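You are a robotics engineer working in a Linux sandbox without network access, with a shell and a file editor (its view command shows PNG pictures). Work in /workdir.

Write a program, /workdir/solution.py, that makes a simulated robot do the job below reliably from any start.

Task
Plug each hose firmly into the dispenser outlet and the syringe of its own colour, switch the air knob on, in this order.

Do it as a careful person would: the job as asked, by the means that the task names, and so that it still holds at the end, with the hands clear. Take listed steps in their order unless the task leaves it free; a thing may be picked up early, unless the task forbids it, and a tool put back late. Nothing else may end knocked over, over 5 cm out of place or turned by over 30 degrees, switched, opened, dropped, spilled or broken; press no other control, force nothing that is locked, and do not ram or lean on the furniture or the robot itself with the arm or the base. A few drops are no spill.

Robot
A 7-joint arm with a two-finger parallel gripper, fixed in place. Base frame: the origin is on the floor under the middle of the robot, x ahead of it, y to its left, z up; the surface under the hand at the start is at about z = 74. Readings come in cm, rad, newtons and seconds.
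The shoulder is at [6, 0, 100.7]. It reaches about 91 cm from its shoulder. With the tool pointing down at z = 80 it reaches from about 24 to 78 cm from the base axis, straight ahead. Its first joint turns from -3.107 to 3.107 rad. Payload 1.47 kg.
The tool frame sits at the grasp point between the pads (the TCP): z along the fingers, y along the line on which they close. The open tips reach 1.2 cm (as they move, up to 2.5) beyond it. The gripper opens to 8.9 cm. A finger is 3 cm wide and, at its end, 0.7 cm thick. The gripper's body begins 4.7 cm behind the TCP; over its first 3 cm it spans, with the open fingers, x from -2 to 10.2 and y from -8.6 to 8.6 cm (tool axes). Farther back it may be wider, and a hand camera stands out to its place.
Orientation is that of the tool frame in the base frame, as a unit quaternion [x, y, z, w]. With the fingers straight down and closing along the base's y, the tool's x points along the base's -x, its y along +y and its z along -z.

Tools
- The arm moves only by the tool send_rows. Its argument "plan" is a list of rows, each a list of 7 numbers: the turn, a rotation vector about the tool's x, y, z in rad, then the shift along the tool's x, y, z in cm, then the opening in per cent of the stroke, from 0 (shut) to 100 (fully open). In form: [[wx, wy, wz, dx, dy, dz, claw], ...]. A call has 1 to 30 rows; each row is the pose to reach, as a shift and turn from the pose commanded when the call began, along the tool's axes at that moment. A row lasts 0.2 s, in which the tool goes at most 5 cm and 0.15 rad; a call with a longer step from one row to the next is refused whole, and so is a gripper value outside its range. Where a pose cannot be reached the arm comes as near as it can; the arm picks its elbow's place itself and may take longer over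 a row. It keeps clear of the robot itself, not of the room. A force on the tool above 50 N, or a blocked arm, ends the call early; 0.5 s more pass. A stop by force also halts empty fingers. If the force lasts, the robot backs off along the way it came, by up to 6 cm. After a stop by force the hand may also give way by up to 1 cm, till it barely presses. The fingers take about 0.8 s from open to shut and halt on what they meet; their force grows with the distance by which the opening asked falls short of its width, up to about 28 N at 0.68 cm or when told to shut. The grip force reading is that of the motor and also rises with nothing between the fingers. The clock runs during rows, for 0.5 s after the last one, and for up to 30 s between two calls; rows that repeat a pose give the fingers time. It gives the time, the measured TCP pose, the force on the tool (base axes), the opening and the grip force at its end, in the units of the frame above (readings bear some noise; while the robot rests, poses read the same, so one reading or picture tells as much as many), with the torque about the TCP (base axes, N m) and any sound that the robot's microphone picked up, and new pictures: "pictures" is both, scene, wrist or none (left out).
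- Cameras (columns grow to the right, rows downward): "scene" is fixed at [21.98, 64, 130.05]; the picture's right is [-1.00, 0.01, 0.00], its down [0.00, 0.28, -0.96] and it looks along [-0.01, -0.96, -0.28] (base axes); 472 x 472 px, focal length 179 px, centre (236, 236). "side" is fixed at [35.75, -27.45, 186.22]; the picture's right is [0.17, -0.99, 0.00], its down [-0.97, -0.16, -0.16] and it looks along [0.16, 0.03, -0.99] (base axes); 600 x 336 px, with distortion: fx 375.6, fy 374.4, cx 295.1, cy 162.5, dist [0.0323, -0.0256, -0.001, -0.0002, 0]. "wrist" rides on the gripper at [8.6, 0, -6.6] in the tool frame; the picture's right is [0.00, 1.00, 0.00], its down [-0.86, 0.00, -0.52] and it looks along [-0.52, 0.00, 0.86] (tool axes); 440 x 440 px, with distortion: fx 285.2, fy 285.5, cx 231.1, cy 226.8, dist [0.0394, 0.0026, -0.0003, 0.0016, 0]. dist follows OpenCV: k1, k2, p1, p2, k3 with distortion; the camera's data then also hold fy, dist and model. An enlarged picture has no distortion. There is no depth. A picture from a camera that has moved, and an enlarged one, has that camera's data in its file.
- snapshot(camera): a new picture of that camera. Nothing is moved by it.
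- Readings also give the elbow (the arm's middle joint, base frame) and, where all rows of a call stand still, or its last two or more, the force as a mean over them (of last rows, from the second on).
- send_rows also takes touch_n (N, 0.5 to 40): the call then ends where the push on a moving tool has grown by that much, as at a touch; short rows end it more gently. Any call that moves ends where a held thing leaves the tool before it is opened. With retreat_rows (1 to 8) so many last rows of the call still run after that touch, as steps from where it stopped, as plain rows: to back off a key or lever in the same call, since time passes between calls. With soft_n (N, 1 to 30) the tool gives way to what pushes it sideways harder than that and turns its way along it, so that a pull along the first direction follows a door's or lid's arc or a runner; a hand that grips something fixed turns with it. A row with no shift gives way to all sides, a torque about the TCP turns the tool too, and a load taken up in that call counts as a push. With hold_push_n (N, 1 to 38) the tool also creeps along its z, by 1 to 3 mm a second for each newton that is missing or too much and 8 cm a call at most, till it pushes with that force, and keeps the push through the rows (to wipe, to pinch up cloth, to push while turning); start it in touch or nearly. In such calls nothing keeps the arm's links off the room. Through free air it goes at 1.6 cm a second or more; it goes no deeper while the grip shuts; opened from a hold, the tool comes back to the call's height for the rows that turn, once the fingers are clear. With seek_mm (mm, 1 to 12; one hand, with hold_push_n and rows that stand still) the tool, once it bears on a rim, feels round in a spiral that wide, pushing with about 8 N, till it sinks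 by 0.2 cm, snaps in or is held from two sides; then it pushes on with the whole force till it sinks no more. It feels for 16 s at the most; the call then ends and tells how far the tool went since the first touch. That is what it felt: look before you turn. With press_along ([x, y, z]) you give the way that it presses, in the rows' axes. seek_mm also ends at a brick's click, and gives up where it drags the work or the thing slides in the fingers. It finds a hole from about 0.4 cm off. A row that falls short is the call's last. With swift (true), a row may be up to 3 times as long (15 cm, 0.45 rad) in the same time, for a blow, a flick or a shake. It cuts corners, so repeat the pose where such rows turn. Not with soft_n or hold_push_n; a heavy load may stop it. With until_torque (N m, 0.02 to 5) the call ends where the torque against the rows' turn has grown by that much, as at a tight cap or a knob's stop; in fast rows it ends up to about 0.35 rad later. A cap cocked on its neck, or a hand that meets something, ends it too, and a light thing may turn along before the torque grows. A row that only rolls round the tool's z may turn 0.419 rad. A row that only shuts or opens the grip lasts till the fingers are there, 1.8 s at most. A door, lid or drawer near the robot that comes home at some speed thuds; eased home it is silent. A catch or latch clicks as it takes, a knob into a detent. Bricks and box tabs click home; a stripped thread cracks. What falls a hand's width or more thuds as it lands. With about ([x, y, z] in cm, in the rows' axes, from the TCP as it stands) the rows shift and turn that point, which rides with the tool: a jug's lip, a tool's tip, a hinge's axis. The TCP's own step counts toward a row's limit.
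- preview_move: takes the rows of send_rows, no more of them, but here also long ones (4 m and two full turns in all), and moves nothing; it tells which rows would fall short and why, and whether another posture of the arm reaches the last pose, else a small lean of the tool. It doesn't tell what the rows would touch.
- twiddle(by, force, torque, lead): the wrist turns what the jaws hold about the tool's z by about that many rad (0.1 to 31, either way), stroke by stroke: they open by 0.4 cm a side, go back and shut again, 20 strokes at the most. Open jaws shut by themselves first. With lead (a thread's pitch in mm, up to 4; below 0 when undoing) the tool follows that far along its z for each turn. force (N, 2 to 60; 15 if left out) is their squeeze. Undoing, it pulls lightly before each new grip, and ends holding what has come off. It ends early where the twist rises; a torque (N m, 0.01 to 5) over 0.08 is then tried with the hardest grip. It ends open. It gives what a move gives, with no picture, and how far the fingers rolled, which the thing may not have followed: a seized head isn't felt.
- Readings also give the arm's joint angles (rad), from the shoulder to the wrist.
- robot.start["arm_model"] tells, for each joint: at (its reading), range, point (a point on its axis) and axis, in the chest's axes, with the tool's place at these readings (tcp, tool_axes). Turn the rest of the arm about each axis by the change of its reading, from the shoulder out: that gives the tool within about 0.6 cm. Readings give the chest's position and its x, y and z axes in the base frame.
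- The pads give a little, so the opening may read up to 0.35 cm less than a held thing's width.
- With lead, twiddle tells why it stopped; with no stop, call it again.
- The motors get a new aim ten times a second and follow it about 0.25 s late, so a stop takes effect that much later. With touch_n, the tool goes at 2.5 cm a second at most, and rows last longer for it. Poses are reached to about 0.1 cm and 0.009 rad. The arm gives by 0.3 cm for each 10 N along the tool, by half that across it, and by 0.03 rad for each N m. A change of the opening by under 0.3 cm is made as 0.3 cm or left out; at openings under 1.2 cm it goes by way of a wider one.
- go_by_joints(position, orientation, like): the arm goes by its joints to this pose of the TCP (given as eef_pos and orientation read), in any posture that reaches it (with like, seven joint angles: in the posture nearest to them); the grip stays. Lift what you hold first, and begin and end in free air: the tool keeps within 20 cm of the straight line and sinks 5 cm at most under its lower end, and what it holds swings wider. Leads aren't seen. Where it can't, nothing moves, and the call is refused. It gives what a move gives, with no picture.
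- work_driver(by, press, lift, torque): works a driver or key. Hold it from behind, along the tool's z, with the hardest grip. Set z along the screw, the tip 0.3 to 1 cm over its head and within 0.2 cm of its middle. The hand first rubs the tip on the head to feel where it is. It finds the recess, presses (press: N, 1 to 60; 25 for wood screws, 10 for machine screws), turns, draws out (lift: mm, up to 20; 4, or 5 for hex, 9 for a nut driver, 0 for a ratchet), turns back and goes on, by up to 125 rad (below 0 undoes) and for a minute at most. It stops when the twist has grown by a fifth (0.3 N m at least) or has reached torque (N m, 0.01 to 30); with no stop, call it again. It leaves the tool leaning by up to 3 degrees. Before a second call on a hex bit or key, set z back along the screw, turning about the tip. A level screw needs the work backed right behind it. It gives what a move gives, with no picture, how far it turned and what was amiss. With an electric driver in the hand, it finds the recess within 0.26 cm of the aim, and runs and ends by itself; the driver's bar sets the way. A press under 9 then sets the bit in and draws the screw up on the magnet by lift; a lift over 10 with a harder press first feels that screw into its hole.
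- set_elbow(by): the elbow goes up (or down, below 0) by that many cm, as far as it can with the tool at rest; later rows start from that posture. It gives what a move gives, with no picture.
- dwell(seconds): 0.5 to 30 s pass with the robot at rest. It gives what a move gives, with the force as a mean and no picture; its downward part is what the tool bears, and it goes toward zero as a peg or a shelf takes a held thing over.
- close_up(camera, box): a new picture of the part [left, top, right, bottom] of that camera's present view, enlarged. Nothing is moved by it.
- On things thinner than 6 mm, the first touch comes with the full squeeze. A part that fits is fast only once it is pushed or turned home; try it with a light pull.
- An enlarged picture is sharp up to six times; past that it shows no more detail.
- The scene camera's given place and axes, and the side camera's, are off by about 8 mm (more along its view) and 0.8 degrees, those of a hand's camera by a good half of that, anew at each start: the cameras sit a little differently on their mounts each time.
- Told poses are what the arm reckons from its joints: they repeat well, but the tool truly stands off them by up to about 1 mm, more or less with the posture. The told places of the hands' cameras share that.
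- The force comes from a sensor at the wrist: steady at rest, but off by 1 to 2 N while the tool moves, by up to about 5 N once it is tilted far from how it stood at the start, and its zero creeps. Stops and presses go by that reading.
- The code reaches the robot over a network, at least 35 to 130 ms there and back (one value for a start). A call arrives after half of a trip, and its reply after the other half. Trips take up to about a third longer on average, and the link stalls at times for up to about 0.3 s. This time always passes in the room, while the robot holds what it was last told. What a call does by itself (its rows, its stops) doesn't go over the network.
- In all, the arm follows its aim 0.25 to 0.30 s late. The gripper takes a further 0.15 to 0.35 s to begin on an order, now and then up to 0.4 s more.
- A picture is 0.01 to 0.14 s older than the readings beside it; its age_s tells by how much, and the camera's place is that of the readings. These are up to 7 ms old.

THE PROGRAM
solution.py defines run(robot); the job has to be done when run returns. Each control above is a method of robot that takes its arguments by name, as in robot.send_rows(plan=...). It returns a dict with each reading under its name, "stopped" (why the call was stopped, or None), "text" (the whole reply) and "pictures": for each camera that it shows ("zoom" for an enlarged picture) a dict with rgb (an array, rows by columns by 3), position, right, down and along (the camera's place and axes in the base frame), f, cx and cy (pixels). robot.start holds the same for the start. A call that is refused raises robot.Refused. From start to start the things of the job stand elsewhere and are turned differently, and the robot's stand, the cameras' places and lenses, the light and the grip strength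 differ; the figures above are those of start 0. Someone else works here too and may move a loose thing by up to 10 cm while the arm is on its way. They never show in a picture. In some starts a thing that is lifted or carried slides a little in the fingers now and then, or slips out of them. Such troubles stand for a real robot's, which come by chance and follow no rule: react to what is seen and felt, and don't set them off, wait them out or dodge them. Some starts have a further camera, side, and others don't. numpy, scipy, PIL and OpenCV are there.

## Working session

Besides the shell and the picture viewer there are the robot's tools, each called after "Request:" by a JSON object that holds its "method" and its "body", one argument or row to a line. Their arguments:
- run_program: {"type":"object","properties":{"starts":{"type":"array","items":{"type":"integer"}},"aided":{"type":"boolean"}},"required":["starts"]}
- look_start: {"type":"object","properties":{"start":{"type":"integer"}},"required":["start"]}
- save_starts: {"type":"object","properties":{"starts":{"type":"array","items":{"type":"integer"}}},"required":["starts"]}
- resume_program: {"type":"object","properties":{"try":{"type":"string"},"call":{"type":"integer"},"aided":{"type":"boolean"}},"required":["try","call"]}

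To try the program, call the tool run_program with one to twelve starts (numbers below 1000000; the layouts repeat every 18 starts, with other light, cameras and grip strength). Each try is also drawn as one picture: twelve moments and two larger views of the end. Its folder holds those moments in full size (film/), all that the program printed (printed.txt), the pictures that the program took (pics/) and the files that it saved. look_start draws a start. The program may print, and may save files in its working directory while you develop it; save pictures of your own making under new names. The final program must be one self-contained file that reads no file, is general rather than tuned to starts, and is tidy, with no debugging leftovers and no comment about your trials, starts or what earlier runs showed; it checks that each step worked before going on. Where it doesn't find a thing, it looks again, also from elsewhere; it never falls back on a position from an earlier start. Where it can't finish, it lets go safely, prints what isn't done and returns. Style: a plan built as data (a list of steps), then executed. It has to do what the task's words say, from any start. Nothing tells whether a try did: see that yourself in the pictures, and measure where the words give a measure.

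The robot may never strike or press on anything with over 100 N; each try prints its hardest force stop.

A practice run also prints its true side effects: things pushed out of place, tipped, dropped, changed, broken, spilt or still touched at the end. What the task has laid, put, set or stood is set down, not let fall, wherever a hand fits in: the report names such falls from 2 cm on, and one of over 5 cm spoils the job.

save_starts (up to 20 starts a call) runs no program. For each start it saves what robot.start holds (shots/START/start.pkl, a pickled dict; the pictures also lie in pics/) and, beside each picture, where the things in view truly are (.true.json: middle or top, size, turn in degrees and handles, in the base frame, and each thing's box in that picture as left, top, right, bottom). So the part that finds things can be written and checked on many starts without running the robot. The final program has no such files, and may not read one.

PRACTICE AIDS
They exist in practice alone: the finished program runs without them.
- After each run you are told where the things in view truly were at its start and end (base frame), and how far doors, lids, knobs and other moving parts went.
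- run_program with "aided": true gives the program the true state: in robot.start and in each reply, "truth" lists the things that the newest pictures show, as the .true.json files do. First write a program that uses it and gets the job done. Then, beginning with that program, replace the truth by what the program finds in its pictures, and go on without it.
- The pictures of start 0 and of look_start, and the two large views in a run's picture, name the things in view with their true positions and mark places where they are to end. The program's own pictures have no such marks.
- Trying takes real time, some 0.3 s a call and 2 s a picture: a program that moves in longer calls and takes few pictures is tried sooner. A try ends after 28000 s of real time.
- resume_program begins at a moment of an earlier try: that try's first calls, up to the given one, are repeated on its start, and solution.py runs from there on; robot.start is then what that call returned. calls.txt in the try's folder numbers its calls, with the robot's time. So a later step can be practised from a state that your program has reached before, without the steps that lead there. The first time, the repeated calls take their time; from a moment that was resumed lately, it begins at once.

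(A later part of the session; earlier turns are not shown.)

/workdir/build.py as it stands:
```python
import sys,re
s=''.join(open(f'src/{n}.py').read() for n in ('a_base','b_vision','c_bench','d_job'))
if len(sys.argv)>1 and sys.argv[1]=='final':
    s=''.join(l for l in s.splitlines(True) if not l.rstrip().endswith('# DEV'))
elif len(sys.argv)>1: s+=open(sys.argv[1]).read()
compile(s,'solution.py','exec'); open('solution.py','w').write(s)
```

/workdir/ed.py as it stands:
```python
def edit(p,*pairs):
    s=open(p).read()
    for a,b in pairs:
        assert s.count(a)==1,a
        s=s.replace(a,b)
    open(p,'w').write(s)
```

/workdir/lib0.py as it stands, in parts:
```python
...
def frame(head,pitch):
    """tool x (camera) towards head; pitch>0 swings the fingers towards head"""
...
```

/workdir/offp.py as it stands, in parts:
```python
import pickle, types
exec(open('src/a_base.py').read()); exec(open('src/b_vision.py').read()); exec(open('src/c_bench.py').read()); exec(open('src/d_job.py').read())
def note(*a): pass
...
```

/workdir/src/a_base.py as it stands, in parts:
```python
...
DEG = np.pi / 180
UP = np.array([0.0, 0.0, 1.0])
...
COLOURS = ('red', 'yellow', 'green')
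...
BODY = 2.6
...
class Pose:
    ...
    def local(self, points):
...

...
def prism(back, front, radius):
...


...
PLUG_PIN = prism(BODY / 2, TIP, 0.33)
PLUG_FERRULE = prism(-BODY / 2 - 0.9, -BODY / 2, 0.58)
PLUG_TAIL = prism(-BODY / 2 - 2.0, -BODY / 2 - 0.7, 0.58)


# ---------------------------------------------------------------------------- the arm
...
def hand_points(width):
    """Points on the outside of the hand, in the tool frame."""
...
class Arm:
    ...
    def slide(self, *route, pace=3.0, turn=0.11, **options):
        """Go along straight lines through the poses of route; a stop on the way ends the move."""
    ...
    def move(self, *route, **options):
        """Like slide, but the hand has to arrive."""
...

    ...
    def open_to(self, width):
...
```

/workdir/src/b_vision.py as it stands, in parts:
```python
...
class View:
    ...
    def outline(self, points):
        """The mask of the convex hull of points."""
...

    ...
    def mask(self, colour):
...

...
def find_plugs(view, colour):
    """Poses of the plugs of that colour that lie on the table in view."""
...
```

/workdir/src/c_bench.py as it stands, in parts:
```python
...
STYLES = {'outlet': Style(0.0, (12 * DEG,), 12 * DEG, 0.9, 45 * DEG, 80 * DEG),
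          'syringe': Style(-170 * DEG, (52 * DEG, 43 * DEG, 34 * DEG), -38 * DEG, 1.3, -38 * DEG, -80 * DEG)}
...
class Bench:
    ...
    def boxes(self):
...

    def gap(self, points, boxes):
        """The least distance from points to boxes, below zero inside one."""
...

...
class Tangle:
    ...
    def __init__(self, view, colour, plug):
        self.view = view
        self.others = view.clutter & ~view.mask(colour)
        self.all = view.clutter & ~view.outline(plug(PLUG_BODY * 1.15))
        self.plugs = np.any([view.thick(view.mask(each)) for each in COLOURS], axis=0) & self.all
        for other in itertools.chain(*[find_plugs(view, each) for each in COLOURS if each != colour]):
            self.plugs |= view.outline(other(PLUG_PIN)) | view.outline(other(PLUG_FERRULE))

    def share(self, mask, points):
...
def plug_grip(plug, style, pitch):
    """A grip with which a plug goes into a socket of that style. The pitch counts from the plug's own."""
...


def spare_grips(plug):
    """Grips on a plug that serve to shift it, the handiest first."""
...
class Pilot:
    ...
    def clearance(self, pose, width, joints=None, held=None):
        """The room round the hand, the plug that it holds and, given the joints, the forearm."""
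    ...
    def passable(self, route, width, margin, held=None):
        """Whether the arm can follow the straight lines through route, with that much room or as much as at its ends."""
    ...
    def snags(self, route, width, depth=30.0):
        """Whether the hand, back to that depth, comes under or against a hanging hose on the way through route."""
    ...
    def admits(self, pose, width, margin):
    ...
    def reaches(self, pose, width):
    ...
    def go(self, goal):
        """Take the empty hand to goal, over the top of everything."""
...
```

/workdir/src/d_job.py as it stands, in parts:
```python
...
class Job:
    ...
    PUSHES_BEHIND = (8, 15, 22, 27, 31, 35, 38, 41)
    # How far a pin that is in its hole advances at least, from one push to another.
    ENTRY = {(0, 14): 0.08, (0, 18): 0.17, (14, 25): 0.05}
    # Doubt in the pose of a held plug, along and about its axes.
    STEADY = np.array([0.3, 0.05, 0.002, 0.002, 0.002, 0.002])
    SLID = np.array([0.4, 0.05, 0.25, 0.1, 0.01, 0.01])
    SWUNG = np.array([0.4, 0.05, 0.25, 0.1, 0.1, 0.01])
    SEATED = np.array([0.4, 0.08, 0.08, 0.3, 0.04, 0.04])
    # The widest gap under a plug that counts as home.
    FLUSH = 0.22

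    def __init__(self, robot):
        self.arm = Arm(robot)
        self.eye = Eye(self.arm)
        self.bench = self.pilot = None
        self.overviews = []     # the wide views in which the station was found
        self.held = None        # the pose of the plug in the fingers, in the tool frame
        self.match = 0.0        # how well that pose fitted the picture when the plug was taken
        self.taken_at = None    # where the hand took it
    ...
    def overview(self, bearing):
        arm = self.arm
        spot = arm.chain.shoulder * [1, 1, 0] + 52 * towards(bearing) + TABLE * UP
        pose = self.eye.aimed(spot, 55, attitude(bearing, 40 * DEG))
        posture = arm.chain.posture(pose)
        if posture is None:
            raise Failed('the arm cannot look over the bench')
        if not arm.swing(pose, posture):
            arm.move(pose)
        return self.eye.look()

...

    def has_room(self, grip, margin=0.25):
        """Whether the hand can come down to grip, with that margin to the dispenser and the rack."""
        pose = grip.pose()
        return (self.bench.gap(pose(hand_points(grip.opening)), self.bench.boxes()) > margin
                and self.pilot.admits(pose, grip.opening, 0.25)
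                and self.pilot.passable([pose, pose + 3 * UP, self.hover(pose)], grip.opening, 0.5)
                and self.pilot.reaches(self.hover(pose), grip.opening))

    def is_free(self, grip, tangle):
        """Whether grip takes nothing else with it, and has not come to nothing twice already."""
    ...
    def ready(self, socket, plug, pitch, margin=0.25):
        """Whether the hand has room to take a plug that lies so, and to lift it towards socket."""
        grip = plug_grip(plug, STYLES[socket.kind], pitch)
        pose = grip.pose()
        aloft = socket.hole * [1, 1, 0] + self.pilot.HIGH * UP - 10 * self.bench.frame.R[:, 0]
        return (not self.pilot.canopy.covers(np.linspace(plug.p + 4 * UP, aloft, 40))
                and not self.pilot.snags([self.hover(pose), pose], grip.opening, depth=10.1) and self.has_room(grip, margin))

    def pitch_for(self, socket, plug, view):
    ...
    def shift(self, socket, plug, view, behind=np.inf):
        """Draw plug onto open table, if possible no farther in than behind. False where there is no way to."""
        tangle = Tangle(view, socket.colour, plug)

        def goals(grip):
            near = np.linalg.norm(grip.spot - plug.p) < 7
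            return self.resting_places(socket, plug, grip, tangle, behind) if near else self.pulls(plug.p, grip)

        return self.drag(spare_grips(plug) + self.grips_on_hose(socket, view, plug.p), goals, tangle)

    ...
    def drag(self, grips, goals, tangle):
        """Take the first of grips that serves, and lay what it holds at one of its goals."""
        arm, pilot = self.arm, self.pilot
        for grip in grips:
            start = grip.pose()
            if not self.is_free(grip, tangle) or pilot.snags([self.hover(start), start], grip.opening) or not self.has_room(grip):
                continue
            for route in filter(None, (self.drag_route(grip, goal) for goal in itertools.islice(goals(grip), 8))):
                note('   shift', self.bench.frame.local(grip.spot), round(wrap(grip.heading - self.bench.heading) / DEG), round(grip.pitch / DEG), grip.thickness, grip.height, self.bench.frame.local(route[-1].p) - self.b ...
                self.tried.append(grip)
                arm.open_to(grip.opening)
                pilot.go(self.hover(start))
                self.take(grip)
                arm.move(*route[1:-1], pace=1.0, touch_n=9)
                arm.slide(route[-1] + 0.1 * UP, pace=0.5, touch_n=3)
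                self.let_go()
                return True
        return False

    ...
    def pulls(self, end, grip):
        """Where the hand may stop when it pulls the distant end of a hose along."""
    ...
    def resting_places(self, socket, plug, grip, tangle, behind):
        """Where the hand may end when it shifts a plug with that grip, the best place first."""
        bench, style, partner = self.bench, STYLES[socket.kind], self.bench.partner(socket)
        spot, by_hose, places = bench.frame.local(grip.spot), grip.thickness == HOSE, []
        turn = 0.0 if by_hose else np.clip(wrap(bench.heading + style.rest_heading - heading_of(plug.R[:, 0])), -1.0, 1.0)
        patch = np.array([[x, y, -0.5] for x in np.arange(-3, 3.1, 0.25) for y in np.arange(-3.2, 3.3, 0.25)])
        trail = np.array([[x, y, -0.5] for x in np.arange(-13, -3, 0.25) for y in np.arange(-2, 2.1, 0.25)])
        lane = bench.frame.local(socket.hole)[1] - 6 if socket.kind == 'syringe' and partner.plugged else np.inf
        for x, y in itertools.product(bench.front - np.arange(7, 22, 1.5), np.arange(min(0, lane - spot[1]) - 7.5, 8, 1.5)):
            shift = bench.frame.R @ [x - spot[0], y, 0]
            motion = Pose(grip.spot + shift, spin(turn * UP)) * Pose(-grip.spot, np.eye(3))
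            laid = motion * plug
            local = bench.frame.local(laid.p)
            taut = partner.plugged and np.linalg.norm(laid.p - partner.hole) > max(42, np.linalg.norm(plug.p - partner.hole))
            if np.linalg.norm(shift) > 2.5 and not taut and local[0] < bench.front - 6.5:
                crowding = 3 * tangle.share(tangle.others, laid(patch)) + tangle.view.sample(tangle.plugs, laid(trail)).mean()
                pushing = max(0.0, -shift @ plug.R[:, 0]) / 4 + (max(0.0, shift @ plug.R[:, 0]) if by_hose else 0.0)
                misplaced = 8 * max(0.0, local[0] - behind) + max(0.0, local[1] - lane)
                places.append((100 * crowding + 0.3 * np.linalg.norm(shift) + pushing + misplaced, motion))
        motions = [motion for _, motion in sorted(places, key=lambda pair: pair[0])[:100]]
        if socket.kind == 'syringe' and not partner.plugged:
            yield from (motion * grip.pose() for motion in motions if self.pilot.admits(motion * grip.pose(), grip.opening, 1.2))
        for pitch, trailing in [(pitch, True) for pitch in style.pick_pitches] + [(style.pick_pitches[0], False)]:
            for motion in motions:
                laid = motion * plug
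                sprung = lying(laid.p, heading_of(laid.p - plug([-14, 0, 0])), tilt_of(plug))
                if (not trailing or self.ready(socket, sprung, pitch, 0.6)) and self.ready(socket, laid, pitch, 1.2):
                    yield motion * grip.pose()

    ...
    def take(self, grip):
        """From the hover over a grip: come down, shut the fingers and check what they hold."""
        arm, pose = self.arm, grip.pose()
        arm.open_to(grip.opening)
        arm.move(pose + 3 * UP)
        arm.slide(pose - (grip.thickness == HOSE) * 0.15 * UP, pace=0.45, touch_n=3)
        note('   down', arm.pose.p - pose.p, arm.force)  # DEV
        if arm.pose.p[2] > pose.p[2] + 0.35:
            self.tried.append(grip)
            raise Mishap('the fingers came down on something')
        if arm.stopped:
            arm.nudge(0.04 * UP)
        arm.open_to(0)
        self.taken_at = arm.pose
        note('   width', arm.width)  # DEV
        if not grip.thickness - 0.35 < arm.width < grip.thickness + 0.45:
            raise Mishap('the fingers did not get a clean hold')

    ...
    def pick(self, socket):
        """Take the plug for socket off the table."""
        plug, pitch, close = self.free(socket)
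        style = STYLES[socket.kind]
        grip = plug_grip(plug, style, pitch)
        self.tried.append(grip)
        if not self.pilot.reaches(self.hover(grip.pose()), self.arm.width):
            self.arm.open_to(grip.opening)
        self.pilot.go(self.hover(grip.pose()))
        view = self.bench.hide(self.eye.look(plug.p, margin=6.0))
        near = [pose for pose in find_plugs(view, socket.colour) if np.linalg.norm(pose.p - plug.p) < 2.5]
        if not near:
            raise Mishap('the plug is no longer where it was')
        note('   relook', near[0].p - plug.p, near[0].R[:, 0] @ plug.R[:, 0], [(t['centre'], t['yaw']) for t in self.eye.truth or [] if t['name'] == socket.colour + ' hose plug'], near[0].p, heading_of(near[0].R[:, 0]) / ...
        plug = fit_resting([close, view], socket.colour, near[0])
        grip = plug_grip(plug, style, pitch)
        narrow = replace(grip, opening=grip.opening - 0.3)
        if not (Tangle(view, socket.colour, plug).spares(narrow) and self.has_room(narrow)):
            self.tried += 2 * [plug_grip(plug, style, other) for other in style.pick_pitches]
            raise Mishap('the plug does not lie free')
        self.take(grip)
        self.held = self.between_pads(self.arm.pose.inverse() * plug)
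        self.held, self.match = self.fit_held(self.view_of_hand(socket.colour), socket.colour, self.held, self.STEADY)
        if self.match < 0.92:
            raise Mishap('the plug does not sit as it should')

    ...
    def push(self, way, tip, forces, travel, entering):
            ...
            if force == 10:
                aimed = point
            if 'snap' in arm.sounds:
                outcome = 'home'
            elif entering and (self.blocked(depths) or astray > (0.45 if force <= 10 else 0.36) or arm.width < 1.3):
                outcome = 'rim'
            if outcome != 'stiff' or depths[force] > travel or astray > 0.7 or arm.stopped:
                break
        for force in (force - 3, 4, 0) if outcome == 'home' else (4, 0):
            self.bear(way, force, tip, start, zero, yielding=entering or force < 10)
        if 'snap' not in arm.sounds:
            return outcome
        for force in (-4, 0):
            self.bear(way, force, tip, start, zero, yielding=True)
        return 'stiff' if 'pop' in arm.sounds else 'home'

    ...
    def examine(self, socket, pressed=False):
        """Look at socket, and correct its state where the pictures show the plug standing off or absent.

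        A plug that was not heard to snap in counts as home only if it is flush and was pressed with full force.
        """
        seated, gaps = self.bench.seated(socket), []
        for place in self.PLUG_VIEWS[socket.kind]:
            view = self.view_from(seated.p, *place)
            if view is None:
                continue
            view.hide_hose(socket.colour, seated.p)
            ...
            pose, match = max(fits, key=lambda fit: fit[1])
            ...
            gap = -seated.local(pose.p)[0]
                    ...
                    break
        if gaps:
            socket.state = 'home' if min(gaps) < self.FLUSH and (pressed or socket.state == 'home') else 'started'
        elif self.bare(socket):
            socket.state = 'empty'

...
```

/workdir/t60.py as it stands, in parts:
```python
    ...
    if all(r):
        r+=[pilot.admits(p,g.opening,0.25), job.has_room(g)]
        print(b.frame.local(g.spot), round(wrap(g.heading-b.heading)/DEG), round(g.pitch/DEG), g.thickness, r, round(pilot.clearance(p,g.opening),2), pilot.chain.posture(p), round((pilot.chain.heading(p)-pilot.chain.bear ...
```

View /workdir/m.png

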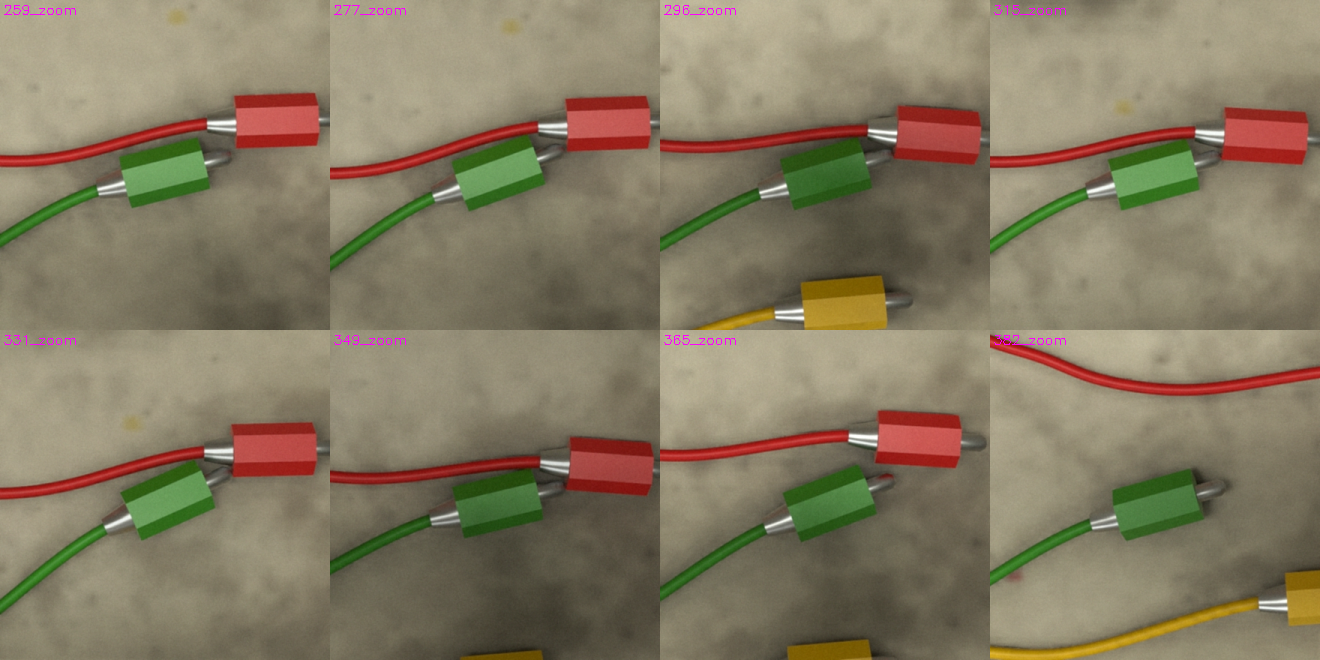

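```bash
cd /workdir && rm -rf src_v6 && cp -r src src_v6 && python - <<'E'
from ed import edit
edit('src/a_base.py',('''PLUG_TAIL = prism(-BODY / 2 - 2.0, -BODY / 2 - 0.7, 0.58)
''','''PLUG_TAIL = prism(-BODY / 2 - 2.0, -BODY / 2 - 0.7, 0.58)
PLUG_NECK = prism(-BODY / 2 - 4.0, -BODY / 2, 1.2)     # where the plug holds its hose off the table
'''))
edit('src/c_bench.py',('''        for other in itertools.chain(*[find_plugs(view, each) for each in COLOURS if each != colour]):
            self.plugs |= view.outline(other(PLUG_PIN)) | view.outline(other(PLUG_FERRULE))
''','''        for each in COLOURS:
            for other in find_plugs(view, each) if each != colour else []:
                self.plugs |= view.outline(other(PLUG_PIN)) | view.outline(other(PLUG_FERRULE))
                self.plugs |= view.outline(other(PLUG_NECK)) & view.mask(each)
'''))
edit('src/d_job.py',
('''    # The widest gap under a plug that counts as home.
    FLUSH = 0.22
''','''    # The widest gap under a plug that counts as home, and under one that was heard to snap in.
    FLUSH = 0.22
    LATCHED = 0.4
'''),
('''    def has_room(self, grip, margin=0.25):
        """Whether the hand can come down to grip, with that margin to the dispenser and the rack."""
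        pose = grip.pose()
        return (self.bench.gap(pose(hand_points(grip.opening)), self.bench.boxes()) > margin
                and self.pilot.admits(pose, grip.opening, 0.25)
                and self.pilot.passable([pose, pose + 3 * UP, self.hover(pose)], grip.opening, 0.5)
                and self.pilot.reaches(self.hover(pose), grip.opening))
''','''    def approach(self, grip, margin=0.25, depth=30.0):
        """The pose from which the hand can come down to grip, or None.

        It keeps that margin to the dispenser and the rack and, back to that depth, off the hanging hoses.
        """
        bench, pilot, pose, width = self.bench, self.pilot, grip.pose(), grip.opening
        if (bench.gap(pose(hand_points(width)), bench.boxes()) < margin or pilot.snags([pose], width, depth)
                or not pilot.admits(pose, width, 0.25)):
            return None
        for hover in (self.hover(pose), pose + bench.frame.R @ [-4, 0, 10], pose + bench.frame.R @ [-8, 0, 9]):
            route = [pose, pose + 1.5 * UP, hover]
            if not pilot.snags(route, width, depth) and pilot.passable(route, width, 0.5) and pilot.reaches(hover, width):
                return hover
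        return None
'''),
('''        grip = plug_grip(plug, STYLES[socket.kind], pitch)
        pose = grip.pose()
        aloft''','''        aloft'''),
('''                and not self.pilot.snags([self.hover(pose), pose], grip.opening, depth=10.1) and self.has_room(grip, margin))
''','''                and self.approach(plug_grip(plug, STYLES[socket.kind], pitch), margin, self.FRONT_OF_HAND) is not None)
'''),
('''    # The widest gap under a plug''','''    # How far back from the TCP the hand keeps off hanging hoses when it picks a plug up.
    FRONT_OF_HAND = 10.1
    # The widest gap under a plug'''),
('''            start = grip.pose()
            if not self.is_free(grip, tangle) or pilot.snags([self.hover(start), start], grip.opening) or not self.has_room(grip):
                continue
''','''            hover = self.approach(grip) if self.is_free(grip, tangle) else None
            if hover is None:
                continue
            start = grip.pose()  # DEV
'''),
('''                pilot.go(self.hover(start))
''','''                self.pilot.go(hover)
'''),
('''        arm, pilot = self.arm, self.pilot
        for grip in grips:''','''        arm = self.arm
        for grip in grips:'''),
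('''        arm.move(pose + 3 * UP)
        arm.slide(pose - (grip.thickness''','''        arm.move(pose + 1.5 * UP)
        arm.slide(pose - (grip.thickness'''),
('''        self.tried.append(grip)
        if not self.pilot.reaches(self.hover(grip.pose()), self.arm.width):
            self.arm.open_to(grip.opening)
        self.pilot.go(self.hover(grip.pose()))
''','''        hover = self.approach(grip, depth=self.FRONT_OF_HAND)
        self.tried.append(grip)
        if not self.pilot.reaches(hover, self.arm.width):
            self.arm.open_to(grip.opening)
        self.pilot.go(hover)
'''),
('''and self.has_room(narrow)):''','''and self.approach(narrow, depth=0.0)):'''),
('''            near = np.linalg.norm(grip.spot - plug.p) < 7
            return self.resting_places(socket, plug, grip, tangle, behind) if near else self.pulls(plug.p, grip)
''','''            if np.linalg.norm(grip.spot - plug.p) < 7:
                return self.resting_places(socket, plug, grip, tangle, behind)
            return self.pulls(plug.p, grip) if np.isinf(behind) else []
'''),
('''if possible no farther in than behind''','''about as far out as behind'''),
('''and local[0] < bench.front - 6.5:''','''and local[0] < min(bench.front - 6.5, behind + 3.5):'''),
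('''        for force in (force - 3, 4, 0) if outcome == 'home' else (4, 0):''','''        for force in (min(force + 4, forces[-1]), 4, 0) if outcome == 'home' else (4, 0):'''),
('''        if gaps:
            socket.state = 'home' if min(gaps) < self.FLUSH and (pressed or socket.state == 'home') else 'started'
''','''        if gaps:
            home = min(gaps) < self.LATCHED if socket.state == 'home' else pressed and min(gaps) < self.FLUSH
            socket.state = 'home' if home else 'started'
'''))
E
grep -n "has_room\|def snags" -r src; sed -i 's/job.has_room(g)/job.approach(g) and b.frame.local(job.approach(g).p)-b.frame.local(p.p)/' t60.py; python t60.py | grep -v 'None\] ' | cut -c1-150
```

```text
src/c_bench.py:246:    def snags(self, route, width, depth=30.0):
[-11.4 -36.7  74.7] [-60.4  -2.7 100.7]
[-11.4 -36.7  74.7] -109 -15 1.732 [True, True, np.True_, np.True_, array([-8.,  0.,  9.])] 0.37 [0.1 0.7 0.  1.6 0.3 0.9 1.1] -75
[-11.6 -37.4  74.7] -109 -15 1.732 [True, True, np.True_, np.True_, array([-8.,  0.,  9.])] 0.46 [0.1 0.7 0.  1.6 0.3 0.9 1. ] -74
[-11.8 -37.9  74.7] -109 0 1.732 [True, True, np.True_, np.True_, array([-8.,  0.,  9.])] 0.43 [ 0.2  0.7 -0.   1.7  0.   0.8  1.3] -73
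[-11.4 -36.7  74.7] -109 -15 1.732 [True, True, np.True_, np.True_, array([-8.,  0.,  9.])] 0.5 [0.1 0.7 0.  1.6 0.3 0.9 1.1] -75
[-11.8 -37.9  74.7] -109 0 1.732 [True, True, np.True_, np.True_, array([-8.,  0.,  9.])] 0.43 [ 0.2  0.7 -0.   1.7  0.   0.8  1.3] -73
[-11.6 -37.4  74.7] -109 -15 1.732 [True, True, np.True_, np.True_, array([-8.,  0.,  9.])] 0.48 [0.1 0.7 0.  1.6 0.3 1.  1. ] -74
```

```bash
cd /workdir && sed -i 's/route = \[pose, pose + 1.5 \* UP, hover\]/route = [pose, pose + 3 * UP, hover]/; s/arm.move(pose + 1.5 \* UP)/arm.move(pose + 3 * UP)/' src/d_job.py && python t60.py | grep -v 'None\] ' | cut -c1-150; cat >> t60.py <<'E'
g=[g for g in spare_grips(plug) if round(g.pitch/DEG)==-15][0]; p=g.pose()
for h in np.arange(0,10,0.5): print(h, round(pilot.clearance(p+h*UP,2.7),2))
E
python t60.py | tail -20 | tr '\n' ';'
```

```text
[-11.4 -36.7  74.7] [-60.4  -2.7 100.7]
[-11.4 -36.7  74.7] -109 -15 1.732 [True, True, np.True_, np.True_, array([-8.,  0.,  9.])] 0.37 [0.1 0.7 0.  1.6 0.3 0.9 1.1] -75
[-11.6 -37.4  74.7] -109 -15 1.732 [True, True, np.True_, np.True_, array([-8.,  0.,  9.])] 0.46 [0.1 0.7 0.  1.6 0.3 0.9 1. ] -74
[-11.8 -37.9  74.7] -109 0 1.732 [True, True, np.True_, np.True_, array([-8.,  0.,  9.])] 0.43 [ 0.2  0.7 -0.   1.7  0.   0.8  1.3] -73
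[-11.4 -36.7  74.7] -109 -15 1.732 [True, True, np.True_, np.True_, array([-8.,  0.,  9.])] 0.5 [0.1 0.7 0.  1.6 0.3 0.9 1.1] -75
[-11.8 -37.9  74.7] -109 0 1.732 [True, True, np.True_, np.True_, array([-8.,  0.,  9.])] 0.43 [ 0.2  0.7 -0.   1.7  0.   0.8  1.3] -73
[-11.6 -37.4  74.7] -109 -15 1.732 [True, True, np.True_, np.True_, array([-8.,  0.,  9.])] 0.48 [0.1 0.7 0.  1.6 0.3 1.  1. ] -74
0.0 0.37;0.5 0.5;1.0 0.5;1.5 0.5;2.0 0.5;2.5 0.5;3.0 0.5;3.5 0.58;4.0 0.61;4.5 0.61;5.0 0.61;5.5 0.61;6.0 0.61;6.5 0.61;7.0 0.61;7.5 0.61;8.0 0.61;8.5 0.61;9.0 0.63;9.5 0.63;
```

```bash
cd /workdir && python build.py
```

```text
(no output)
```

Request:
{"method": "run_program", "body": {
  "starts": [85,73,66,76,77,83,103,84,91,92,93,79]
}}

```text
start 85: the program ran to its end; ended at 554 s after 350 calls; force stops 0; side effects: none; picture: runs/043_start85/film.png
truly, at the start (base frame, cm): yellow hose middle [49.8, 14.4, 74.4]; yellow hose plug middle [29.0, 26.5, 74.7], turned 59.0 degrees; yellow hose plug middle [70.5, 2.0, 74.7], turned -125.0 degrees; green hose middle [38.1, 29.6, 74.5]; green hose plug middle [24.8, 49.5, 74.7], turned 35.0 degrees; green hose plug middle [52.0, 9.8, 74.7], turned -149.0 degrees; red hose middle [46.3, 20.5, 74.3]; red hose plug middle [31.8, 39.9, 74.7], turned 37.0 degrees; red hose plug middle [60.6, 1.0, 74.7], turned -144.0 degrees; air knob middle [46.5, 44.9, 84.2], turned to 0.0 degrees (shut 0.0, open 90.0)
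truly, at the end (base frame, cm): yellow hose middle [52.5, 24.9, 83.6]; yellow hose plug middle [44.0, 39.0, 78.5], turned -44.0 degrees; yellow hose plug middle [67.2, 17.7, 89.7], turned 86.0 degrees; green hose middle [48.5, 26.9, 81.9]; green hose plug middle [48.1, 34.9, 78.5], turned -44.0 degrees; green hose plug middle [58.0, 26.9, 89.7], turned 86.0 degrees; red hose middle [48.8, 29.7, 83.3]; red hose plug middle [39.9, 43.1, 78.5], turned -44.0 degrees; red hose plug middle [62.6, 22.3, 89.7], turned 86.0 degrees; air knob middle [46.5, 44.9, 84.2], turned to 90.0 degrees (shut 0.0, open 90.0)
truly, parts that move: air knob turns from 0 (shut) to 90 (open) degrees: 0 at the start, 0 to 90 on the way, 90 at the end

start 73: the program ran to its end; ended at 674 s after 392 calls; force stops 0; side effects: none; picture: runs/043_start73/film.png
truly, at the start (base frame, cm): yellow hose middle [32.6, 34.3, 74.3]; yellow hose plug middle [15.9, 51.9, 74.7], turned 44.0 degrees; yellow hose plug middle [49.3, 16.8, 74.7], turned -136.0 degrees; green hose middle [34.9, 26.3, 74.3]; green hose plug middle [18.2, 43.9, 74.7], turned 43.0 degrees; green hose plug middle [51.5, 8.8, 74.7], turned -137.0 degrees; red hose middle [47.2, 34.7, 74.6]; red hose plug middle [30.3, 52.3, 74.7], turned 50.0 degrees; red hose plug middle [67.2, 20.9, 74.7], turned -130.0 degrees; air knob middle [39.4, 52.0, 84.2], turned to 0.0 degrees (shut 0.0, open 90.0)
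truly, at the end (base frame, cm): yellow hose middle [45.8, 32.4, 83.4]; yellow hose plug middle [36.9, 46.1, 78.5], turned -44.0 degrees; yellow hose plug middle [60.1, 24.7, 89.8], turned 86.0 degrees; green hose middle [40.9, 32.1, 81.7]; green hose plug middle [41.0, 42.0, 78.5], turned -45.0 degrees; green hose plug middle [50.9, 33.9, 89.7], turned 110.0 degrees; red hose middle [41.4, 36.1, 82.2]; red hose plug middle [32.8, 50.2, 78.5], turned -45.0 degrees; red hose plug middle [55.5, 29.3, 89.7], turned 56.0 degrees; air knob middle [39.4, 52.0, 84.2], turned to 90.0 degrees (shut 0.0, open 90.0)
truly, parts that move: air knob turns from 0 (shut) to 90 (open) degrees: 0 at the start, 0 to 90 on the way, 90 at the end

start 66: the program ran to its end; ended at 695 s after 421 calls; force stops 0; side effects: none; picture: runs/043_start66/film.png
truly, at the start (base frame, cm): yellow hose middle [32.2, 25.5, 74.3]; yellow hose plug middle [14.8, 42.4, 74.7], turned 46.0 degrees; yellow hose plug middle [49.6, 8.7, 74.7], turned -134.0 degrees; green hose middle [33.6, 36.5, 74.3]; green hose plug middle [15.1, 52.1, 74.7], turned 50.0 degrees; green hose plug middle [52.0, 20.6, 74.7], turned -133.0 degrees; red hose middle [43.2, 35.3, 74.3]; red hose plug middle [28.8, 54.8, 74.7], turned 37.0 degrees; red hose plug middle [58.3, 16.1, 74.7], turned -144.0 degrees; air knob middle [39.4, 52.0, 84.2], turned to 0.0 degrees (shut 0.0, open 90.0)
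truly, at the end (base frame, cm): yellow hose middle [45.8, 31.6, 83.8]; yellow hose plug middle [36.9, 46.1, 78.5], turned -45.0 degrees; yellow hose plug middle [60.1, 24.8, 89.7], turned 86.0 degrees; green hose middle [42.4, 32.4, 82.3]; green hose plug middle [41.0, 42.0, 78.5], turned -44.0 degrees; green hose plug middle [50.9, 34.0, 89.7], turned 86.0 degrees; red hose middle [41.8, 36.9, 83.3]; red hose plug middle [32.8, 50.2, 78.5], turned -44.0 degrees; red hose plug middle [55.5, 29.3, 89.7], turned 86.0 degrees; air knob middle [39.4, 52.0, 84.2], turned to 90.0 degrees (shut 0.0, open 90.0)
truly, parts that move: air knob turns from 0 (shut) to 90 (open) degrees: 0 at the start, 0 to 90 on the way, 90 at the end

start 76: the program ran to its end; ended at 595 s after 385 calls; force stops 0; side effects: none; picture: runs/043_start76/film.png
truly, at the start (base frame, cm): yellow hose middle [41.4, 20.2, 74.3]; yellow hose plug middle [21.9, 34.6, 74.7], turned 54.0 degrees; yellow hose plug middle [60.9, 5.9, 74.7], turned -126.0 degrees; green hose middle [58.1, 14.2, 74.4]; green hose plug middle [38.4, 28.1, 74.7], turned 49.0 degrees; green hose plug middle [78.2, 0.9, 74.7], turned -126.0 degrees; red hose middle [54.5, 16.4, 74.4]; red hose plug middle [39.1, 34.4, 74.7], turned 43.0 degrees; red hose plug middle [70.8, -1.2, 74.7], turned -138.0 degrees; air knob middle [50.0, 41.4, 84.2], turned to 0.0 degrees (shut 0.0, open 90.0)
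truly, at the end (base frame, cm): yellow hose middle [56.5, 21.0, 83.8]; yellow hose plug middle [47.5, 35.5, 78.5], turned -43.0 degrees; yellow hose plug middle [70.7, 14.2, 89.7], turned 88.0 degrees; green hose middle [54.2, 22.2, 82.3]; green hose plug middle [51.6, 31.4, 78.5], turned -44.0 degrees; green hose plug middle [61.5, 23.4, 89.7], turned 87.0 degrees; red hose middle [52.7, 25.5, 83.3]; red hose plug middle [43.4, 39.6, 78.5], turned -44.0 degrees; red hose plug middle [66.1, 18.7, 89.7], turned 88.0 degrees; air knob middle [50.0, 41.4, 84.2], turned to 90.0 degrees (shut 0.0, open 90.0)
truly, parts that move: air knob turns from 0 (shut) to 90 (open) degrees: 0 at the start, 0 to 90 on the way, 90 at the end

start 77: the program ran to its end; ended at 555 s after 354 calls; force stops 0; side effects: none; picture: runs/043_start77/film.png
truly, at the start (base frame, cm): yellow hose middle [55.0, 7.3, 74.3]; yellow hose plug middle [36.8, 23.2, 74.7], turned 52.0 degrees; yellow hose plug middle [74.9, -6.8, 74.7], turned -128.0 degrees; green hose middle [62.3, 9.8, 74.4]; green hose plug middle [42.3, 23.7, 74.7], turned 49.0 degrees; green hose plug middle [82.5, -3.6, 74.7], turned -124.0 degrees; red hose middle [47.9, 25.4, 74.3]; red hose plug middle [34.2, 45.1, 74.7], turned 33.0 degrees; red hose plug middle [60.8, 5.6, 74.7], turned -142.0 degrees; air knob middle [53.5, 37.8, 84.2], turned to 0.0 degrees (shut 0.0, open 90.0); wide blue bangle middle [21.4, 50.3, 74.7], turned 169.0 degrees; green bangle middle [15.3, 44.1, 74.4], turned -172.0 degrees; wide pink bangle middle [27.6, 56.4, 75.0], turned 152.0 degrees
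truly, at the end (base frame, cm): yellow hose middle [59.3, 17.6, 83.5]; yellow hose plug middle [51.1, 32.0, 78.5], turned -44.0 degrees; yellow hose plug middle [74.2, 10.6, 89.7], turned 85.0 degrees; green hose middle [57.6, 18.7, 81.9]; green hose plug middle [55.2, 27.9, 78.5], turned -44.0 degrees; green hose plug middle [65.0, 19.8, 89.7], turned 86.0 degrees; red hose middle [55.4, 22.4, 83.5]; red hose plug middle [47.0, 36.1, 78.5], turned -44.0 degrees; red hose plug middle [69.6, 15.2, 89.7], turned 85.0 degrees; air knob middle [53.5, 37.8, 84.2], turned to 90.0 degrees (shut 0.0, open 90.0)
truly, parts that move: air knob turns from 0 (shut) to 90 (open) degrees: 0 at the start, 0 to 90 on the way, 90 at the end

start 83: the program ran to its end; ended at 570 s after 342 calls; force stops 0; side effects: none; picture: runs/043_start83/film.png
truly, at the start (base frame, cm): yellow hose middle [29.5, 18.3, 74.3]; yellow hose plug middle [11.5, 34.5, 74.7], turned 48.0 degrees; yellow hose plug middle [47.6, 2.1, 74.7], turned -132.0 degrees; green hose middle [44.7, 19.7, 74.3]; green hose plug middle [30.8, 39.5, 74.7], turned 35.0 degrees; green hose plug middle [58.7, -0.1, 74.7], turned -145.0 degrees; red hose middle [43.2, 22.8, 74.4]; red hose plug middle [25.4, 39.1, 74.7], turned 49.0 degrees; red hose plug middle [61.5, 6.8, 74.7], turned -133.0 degrees; air knob middle [42.9, 41.4, 84.2], turned to 0.0 degrees (shut 0.0, open 90.0)
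truly, at the end (base frame, cm): yellow hose middle [48.9, 21.5, 84.0]; yellow hose plug middle [40.5, 35.5, 78.5], turned -44.0 degrees; yellow hose plug middle [63.6, 14.1, 89.7], turned 85.0 degrees; green hose middle [46.5, 22.5, 81.1]; green hose plug middle [44.6, 31.4, 78.5], turned -44.0 degrees; green hose plug middle [54.4, 23.3, 89.7], turned 87.0 degrees; red hose middle [44.8, 25.9, 83.5]; red hose plug middle [36.4, 39.6, 78.5], turned -44.0 degrees; red hose plug middle [59.0, 18.7, 89.7], turned 85.0 degrees; air knob middle [42.9, 41.4, 84.2], turned to 90.0 degrees (shut 0.0, open 90.0)
truly, parts that move: air knob turns from 0 (shut) to 90 (open) degrees: 0 at the start, 0 to 90 on the way, 90 at the end

start 103: the program ran to its end; ended at 566 s after 363 calls; force stops 0; side effects: none; picture: runs/043_start103/film.png
truly, at the start (base frame, cm): yellow hose middle [49.8, 14.4, 74.4]; yellow hose plug middle [29.0, 26.5, 74.7], turned 59.0 degrees; yellow hose plug middle [70.5, 2.0, 74.7], turned -125.0 degrees; green hose middle [38.1, 29.6, 74.5]; green hose plug middle [24.8, 49.5, 74.7], turned 35.0 degrees; green hose plug middle [52.0, 9.8, 74.7], turned -149.0 degrees; red hose middle [46.3, 20.5, 74.3]; red hose plug middle [31.8, 39.9, 74.7], turned 37.0 degrees; red hose plug middle [60.6, 1.0, 74.7], turned -144.0 degrees; air knob middle [46.5, 44.9, 84.2], turned to 0.0 degrees (shut 0.0, open 90.0)
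truly, at the end (base frame, cm): yellow hose middle [53.1, 24.7, 83.9]; yellow hose plug middle [44.0, 39.0, 78.5], turned -44.0 degrees; yellow hose plug middle [67.1, 17.7, 89.7], turned 88.0 degrees; green hose middle [48.6, 26.8, 81.8]; green hose plug middle [48.1, 34.9, 78.5], turned -44.0 degrees; green hose plug middle [58.0, 26.9, 89.7], turned 85.0 degrees; red hose middle [48.8, 29.7, 83.3]; red hose plug middle [39.9, 43.1, 78.5], turned -44.0 degrees; red hose plug middle [62.6, 22.3, 89.7], turned 85.0 degrees; air knob middle [46.5, 44.9, 84.2], turned to 90.0 degrees (shut 0.0, open 90.0)
truly, parts that move: air knob turns from 0 (shut) to 90 (open) degrees: 0 at the start, 0 to 90 on the way, 90 at the end

start 84: the program ran to its end; ended at 581 s after 371 calls; force stops 0; side effects: none; picture: runs/043_start84/film.png
truly, at the start (base frame, cm): yellow hose middle [32.2, 25.5, 74.3]; yellow hose plug middle [14.8, 42.4, 74.7], turned 46.0 degrees; yellow hose plug middle [49.6, 8.7, 74.7], turned -134.0 degrees; green hose middle [33.6, 36.5, 74.3]; green hose plug middle [15.1, 52.1, 74.7], turned 50.0 degrees; green hose plug middle [52.0, 20.6, 74.7], turned -133.0 degrees; red hose middle [43.2, 35.3, 74.3]; red hose plug middle [28.8, 54.8, 74.7], turned 37.0 degrees; red hose plug middle [58.3, 16.1, 74.7], turned -144.0 degrees; air knob middle [39.4, 52.0, 84.2], turned to 0.0 degrees (shut 0.0, open 90.0)
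truly, at the end (base frame, cm): yellow hose middle [45.3, 32.1, 83.9]; yellow hose plug middle [36.9, 46.1, 78.5], turned -44.0 degrees; yellow hose plug middle [60.1, 24.8, 89.7], turned 86.0 degrees; green hose middle [43.0, 32.7, 82.1]; green hose plug middle [41.0, 42.0, 78.5], turned -44.0 degrees; green hose plug middle [50.9, 34.0, 89.7], turned 87.0 degrees; red hose middle [41.0, 36.2, 83.3]; red hose plug middle [32.8, 50.2, 78.5], turned -44.0 degrees; red hose plug middle [55.5, 29.3, 89.7], turned 86.0 degrees; air knob middle [39.4, 52.0, 84.2], turned to 90.0 degrees (shut 0.0, open 90.0)
truly, parts that move: air knob turns from 0 (shut) to 90 (open) degrees: 0 at the start, 0 to 90 on the way, 90 at the end

start 91: the program ran to its end; ended at 677 s after 394 calls; force stops 1, the hardest at 50 N; side effects: none; picture: runs/043_start91/film.png
truly, at the start (base frame, cm): yellow hose middle [32.6, 34.3, 74.3]; yellow hose plug middle [15.9, 51.9, 74.7], turned 44.0 degrees; yellow hose plug middle [49.3, 16.8, 74.7], turned -136.0 degrees; green hose middle [34.9, 26.3, 74.3]; green hose plug middle [18.2, 43.9, 74.7], turned 43.0 degrees; green hose plug middle [51.5, 8.8, 74.7], turned -137.0 degrees; red hose middle [47.2, 34.7, 74.6]; red hose plug middle [30.3, 52.3, 74.7], turned 50.0 degrees; red hose plug middle [67.2, 20.9, 74.7], turned -130.0 degrees; air knob middle [39.4, 52.0, 84.2], turned to 0.0 degrees (shut 0.0, open 90.0)
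truly, at the end (base frame, cm): yellow hose middle [45.4, 32.3, 83.9]; yellow hose plug middle [36.9, 46.1, 78.5], turned -44.0 degrees; yellow hose plug middle [60.1, 24.8, 89.7], turned 86.0 degrees; green hose middle [42.5, 32.9, 81.2]; green hose plug middle [41.0, 42.0, 78.5], turned -43.0 degrees; green hose plug middle [50.9, 34.0, 89.7], turned 85.0 degrees; red hose middle [40.8, 35.6, 82.4]; red hose plug middle [32.8, 50.2, 78.5], turned -45.0 degrees; red hose plug middle [55.5, 29.3, 89.7], turned 85.0 degrees; air knob middle [39.4, 52.0, 84.2], turned to 90.0 degrees (shut 0.0, open 90.0)
truly, parts that move: air knob turns from 0 (shut) to 90 (open) degrees: 0 at the start, 0 to 90 on the way, 90 at the end

start 92: the program ran to its end; ended at 1043 s after 633 calls; force stops 0; side effects: none; picture: runs/043_start92/film.png
truly, at the start (base frame, cm): yellow hose middle [36.8, 18.2, 74.3]; yellow hose plug middle [18.4, 33.9, 74.7], turned 50.0 degrees; yellow hose plug middle [55.2, 2.5, 74.7], turned -130.0 degrees; green hose middle [50.4, 21.4, 74.4]; green hose plug middle [37.7, 41.8, 74.7], turned 31.0 degrees; green hose plug middle [63.4, 1.1, 74.7], turned -151.0 degrees; red hose middle [39.7, 26.6, 74.4]; red hose plug middle [20.2, 39.4, 74.7], turned 56.0 degrees; red hose plug middle [59.5, 14.4, 74.7], turned -117.0 degrees; air knob middle [46.5, 44.9, 84.2], turned to 0.0 degrees (shut 0.0, open 90.0)
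truly, at the end (base frame, cm): yellow hose middle [52.5, 25.2, 83.9]; yellow hose plug middle [44.0, 39.0, 78.5], turned -43.0 degrees; yellow hose plug middle [67.2, 17.7, 89.7], turned 85.0 degrees; green hose middle [49.6, 25.3, 82.3]; green hose plug middle [48.1, 34.9, 78.5], turned -44.0 degrees; green hose plug middle [58.0, 26.9, 89.7], turned 87.0 degrees; red hose middle [49.1, 29.0, 83.2]; red hose plug middle [39.9, 43.1, 78.5], turned -44.0 degrees; red hose plug middle [62.6, 22.3, 89.7], turned 88.0 degrees; air knob middle [46.5, 44.9, 84.2], turned to 90.0 degrees (shut 0.0, open 90.0)
truly, parts that move: air knob turns from 0 (shut) to 90 (open) degrees: 0 at the start, 0 to 90 on the way, 90 at the end

start 93: the program ran to its end; ended at 537 s after 343 calls; force stops 0; side effects: none; picture: runs/043_start93/film.png
truly, at the start (base frame, cm): yellow hose middle [44.1, -32.9, 74.3]; yellow hose plug middle [41.5, -8.9, 74.7], turned 6.0 degrees; yellow hose plug middle [46.8, -57.0, 74.7], turned -174.0 degrees; green hose middle [50.7, -18.9, 74.3]; green hose plug middle [54.5, 5.0, 74.7], turned -10.0 degrees; green hose plug middle [46.4, -42.7, 74.7], turned 165.0 degrees; red hose middle [56.5, -29.7, 74.3]; red hose plug middle [57.7, -5.6, 74.7], turned -3.0 degrees; red hose plug middle [55.3, -54.0, 74.7], turned 177.0 degrees; air knob middle [69.6, -11.1, 84.2], turned to 0.0 degrees (shut 0.0, open 90.0); green bangle middle [47.0, 20.4, 74.4], turned 143.0 degrees; wide blue bangle middle [55.7, 20.4, 74.7], turned 124.0 degrees; yellow bangle middle [47.0, 29.2, 74.4], turned 112.0 degrees
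truly, at the end (base frame, cm): yellow hose middle [59.9, -29.4, 83.8]; yellow hose plug middle [63.7, -13.5, 78.5], turned -90.0 degrees; yellow hose plug middle [65.0, -45.0, 89.7], turned 40.0 degrees; green hose middle [57.9, -26.5, 81.3]; green hose plug middle [63.7, -19.2, 78.5], turned -91.0 degrees; green hose plug middle [65.0, -32.0, 89.7], turned 41.0 degrees; red hose middle [60.4, -23.4, 83.4]; red hose plug middle [63.7, -7.7, 78.5], turned -90.0 degrees; red hose plug middle [65.0, -38.5, 89.7], turned 40.0 degrees; air knob middle [69.6, -11.1, 84.2], turned to 90.0 degrees (shut 0.0, open 90.0)
truly, parts that move: air knob turns from 0 (shut) to 90 (open) degrees: 0 at the start, 0 to 90 on the way, 90 at the end

start 79: the program ran to its end; ended at 894 s after 542 calls; force stops 0; side effects: none; picture: runs/043_start79/film.png
truly, at the start (base frame, cm): yellow hose middle [24.3, 40.9, 74.3]; yellow hose plug middle [0.1, 41.2, 74.7], turned 89.0 degrees; yellow hose plug middle [48.5, 40.7, 74.7], turned -91.0 degrees; green hose middle [36.0, 56.2, 74.3]; green hose plug middle [11.7, 55.5, 74.7], turned 95.0 degrees; green hose plug middle [59.9, 60.1, 74.7], turned -85.0 degrees; red hose middle [29.3, 60.1, 74.8]; red hose plug middle [4.2, 57.3, 74.7], turned 100.0 degrees; red hose plug middle [51.9, 65.8, 74.7], turned -79.0 degrees; air knob middle [11.1, 64.6, 84.2], turned to 0.0 degrees (shut 0.0, open 90.0)
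truly, at the end (base frame, cm): yellow hose middle [29.7, 55.3, 84.0]; yellow hose plug middle [13.5, 58.7, 78.5], turned 1.0 degrees; yellow hose plug middle [45.0, 60.0, 89.7], turned 130.0 degrees; green hose middle [29.2, 54.5, 82.1]; green hose plug middle [19.3, 58.7, 78.5], turned 1.0 degrees; green hose plug middle [32.0, 60.0, 89.7], turned 131.0 degrees; red hose middle [23.8, 54.6, 83.8]; red hose plug middle [7.7, 58.7, 78.5], turned 2.0 degrees; red hose plug middle [38.5, 60.0, 90.1], turned 102.0 degrees; air knob middle [11.1, 64.6, 84.2], turned to 90.0 degrees (shut 0.0, open 90.0)
truly, parts that move: air knob turns from 0 (shut) to 90 (open) degrees: 0 at the start, 0 to 90 on the way, 90 at the end
```

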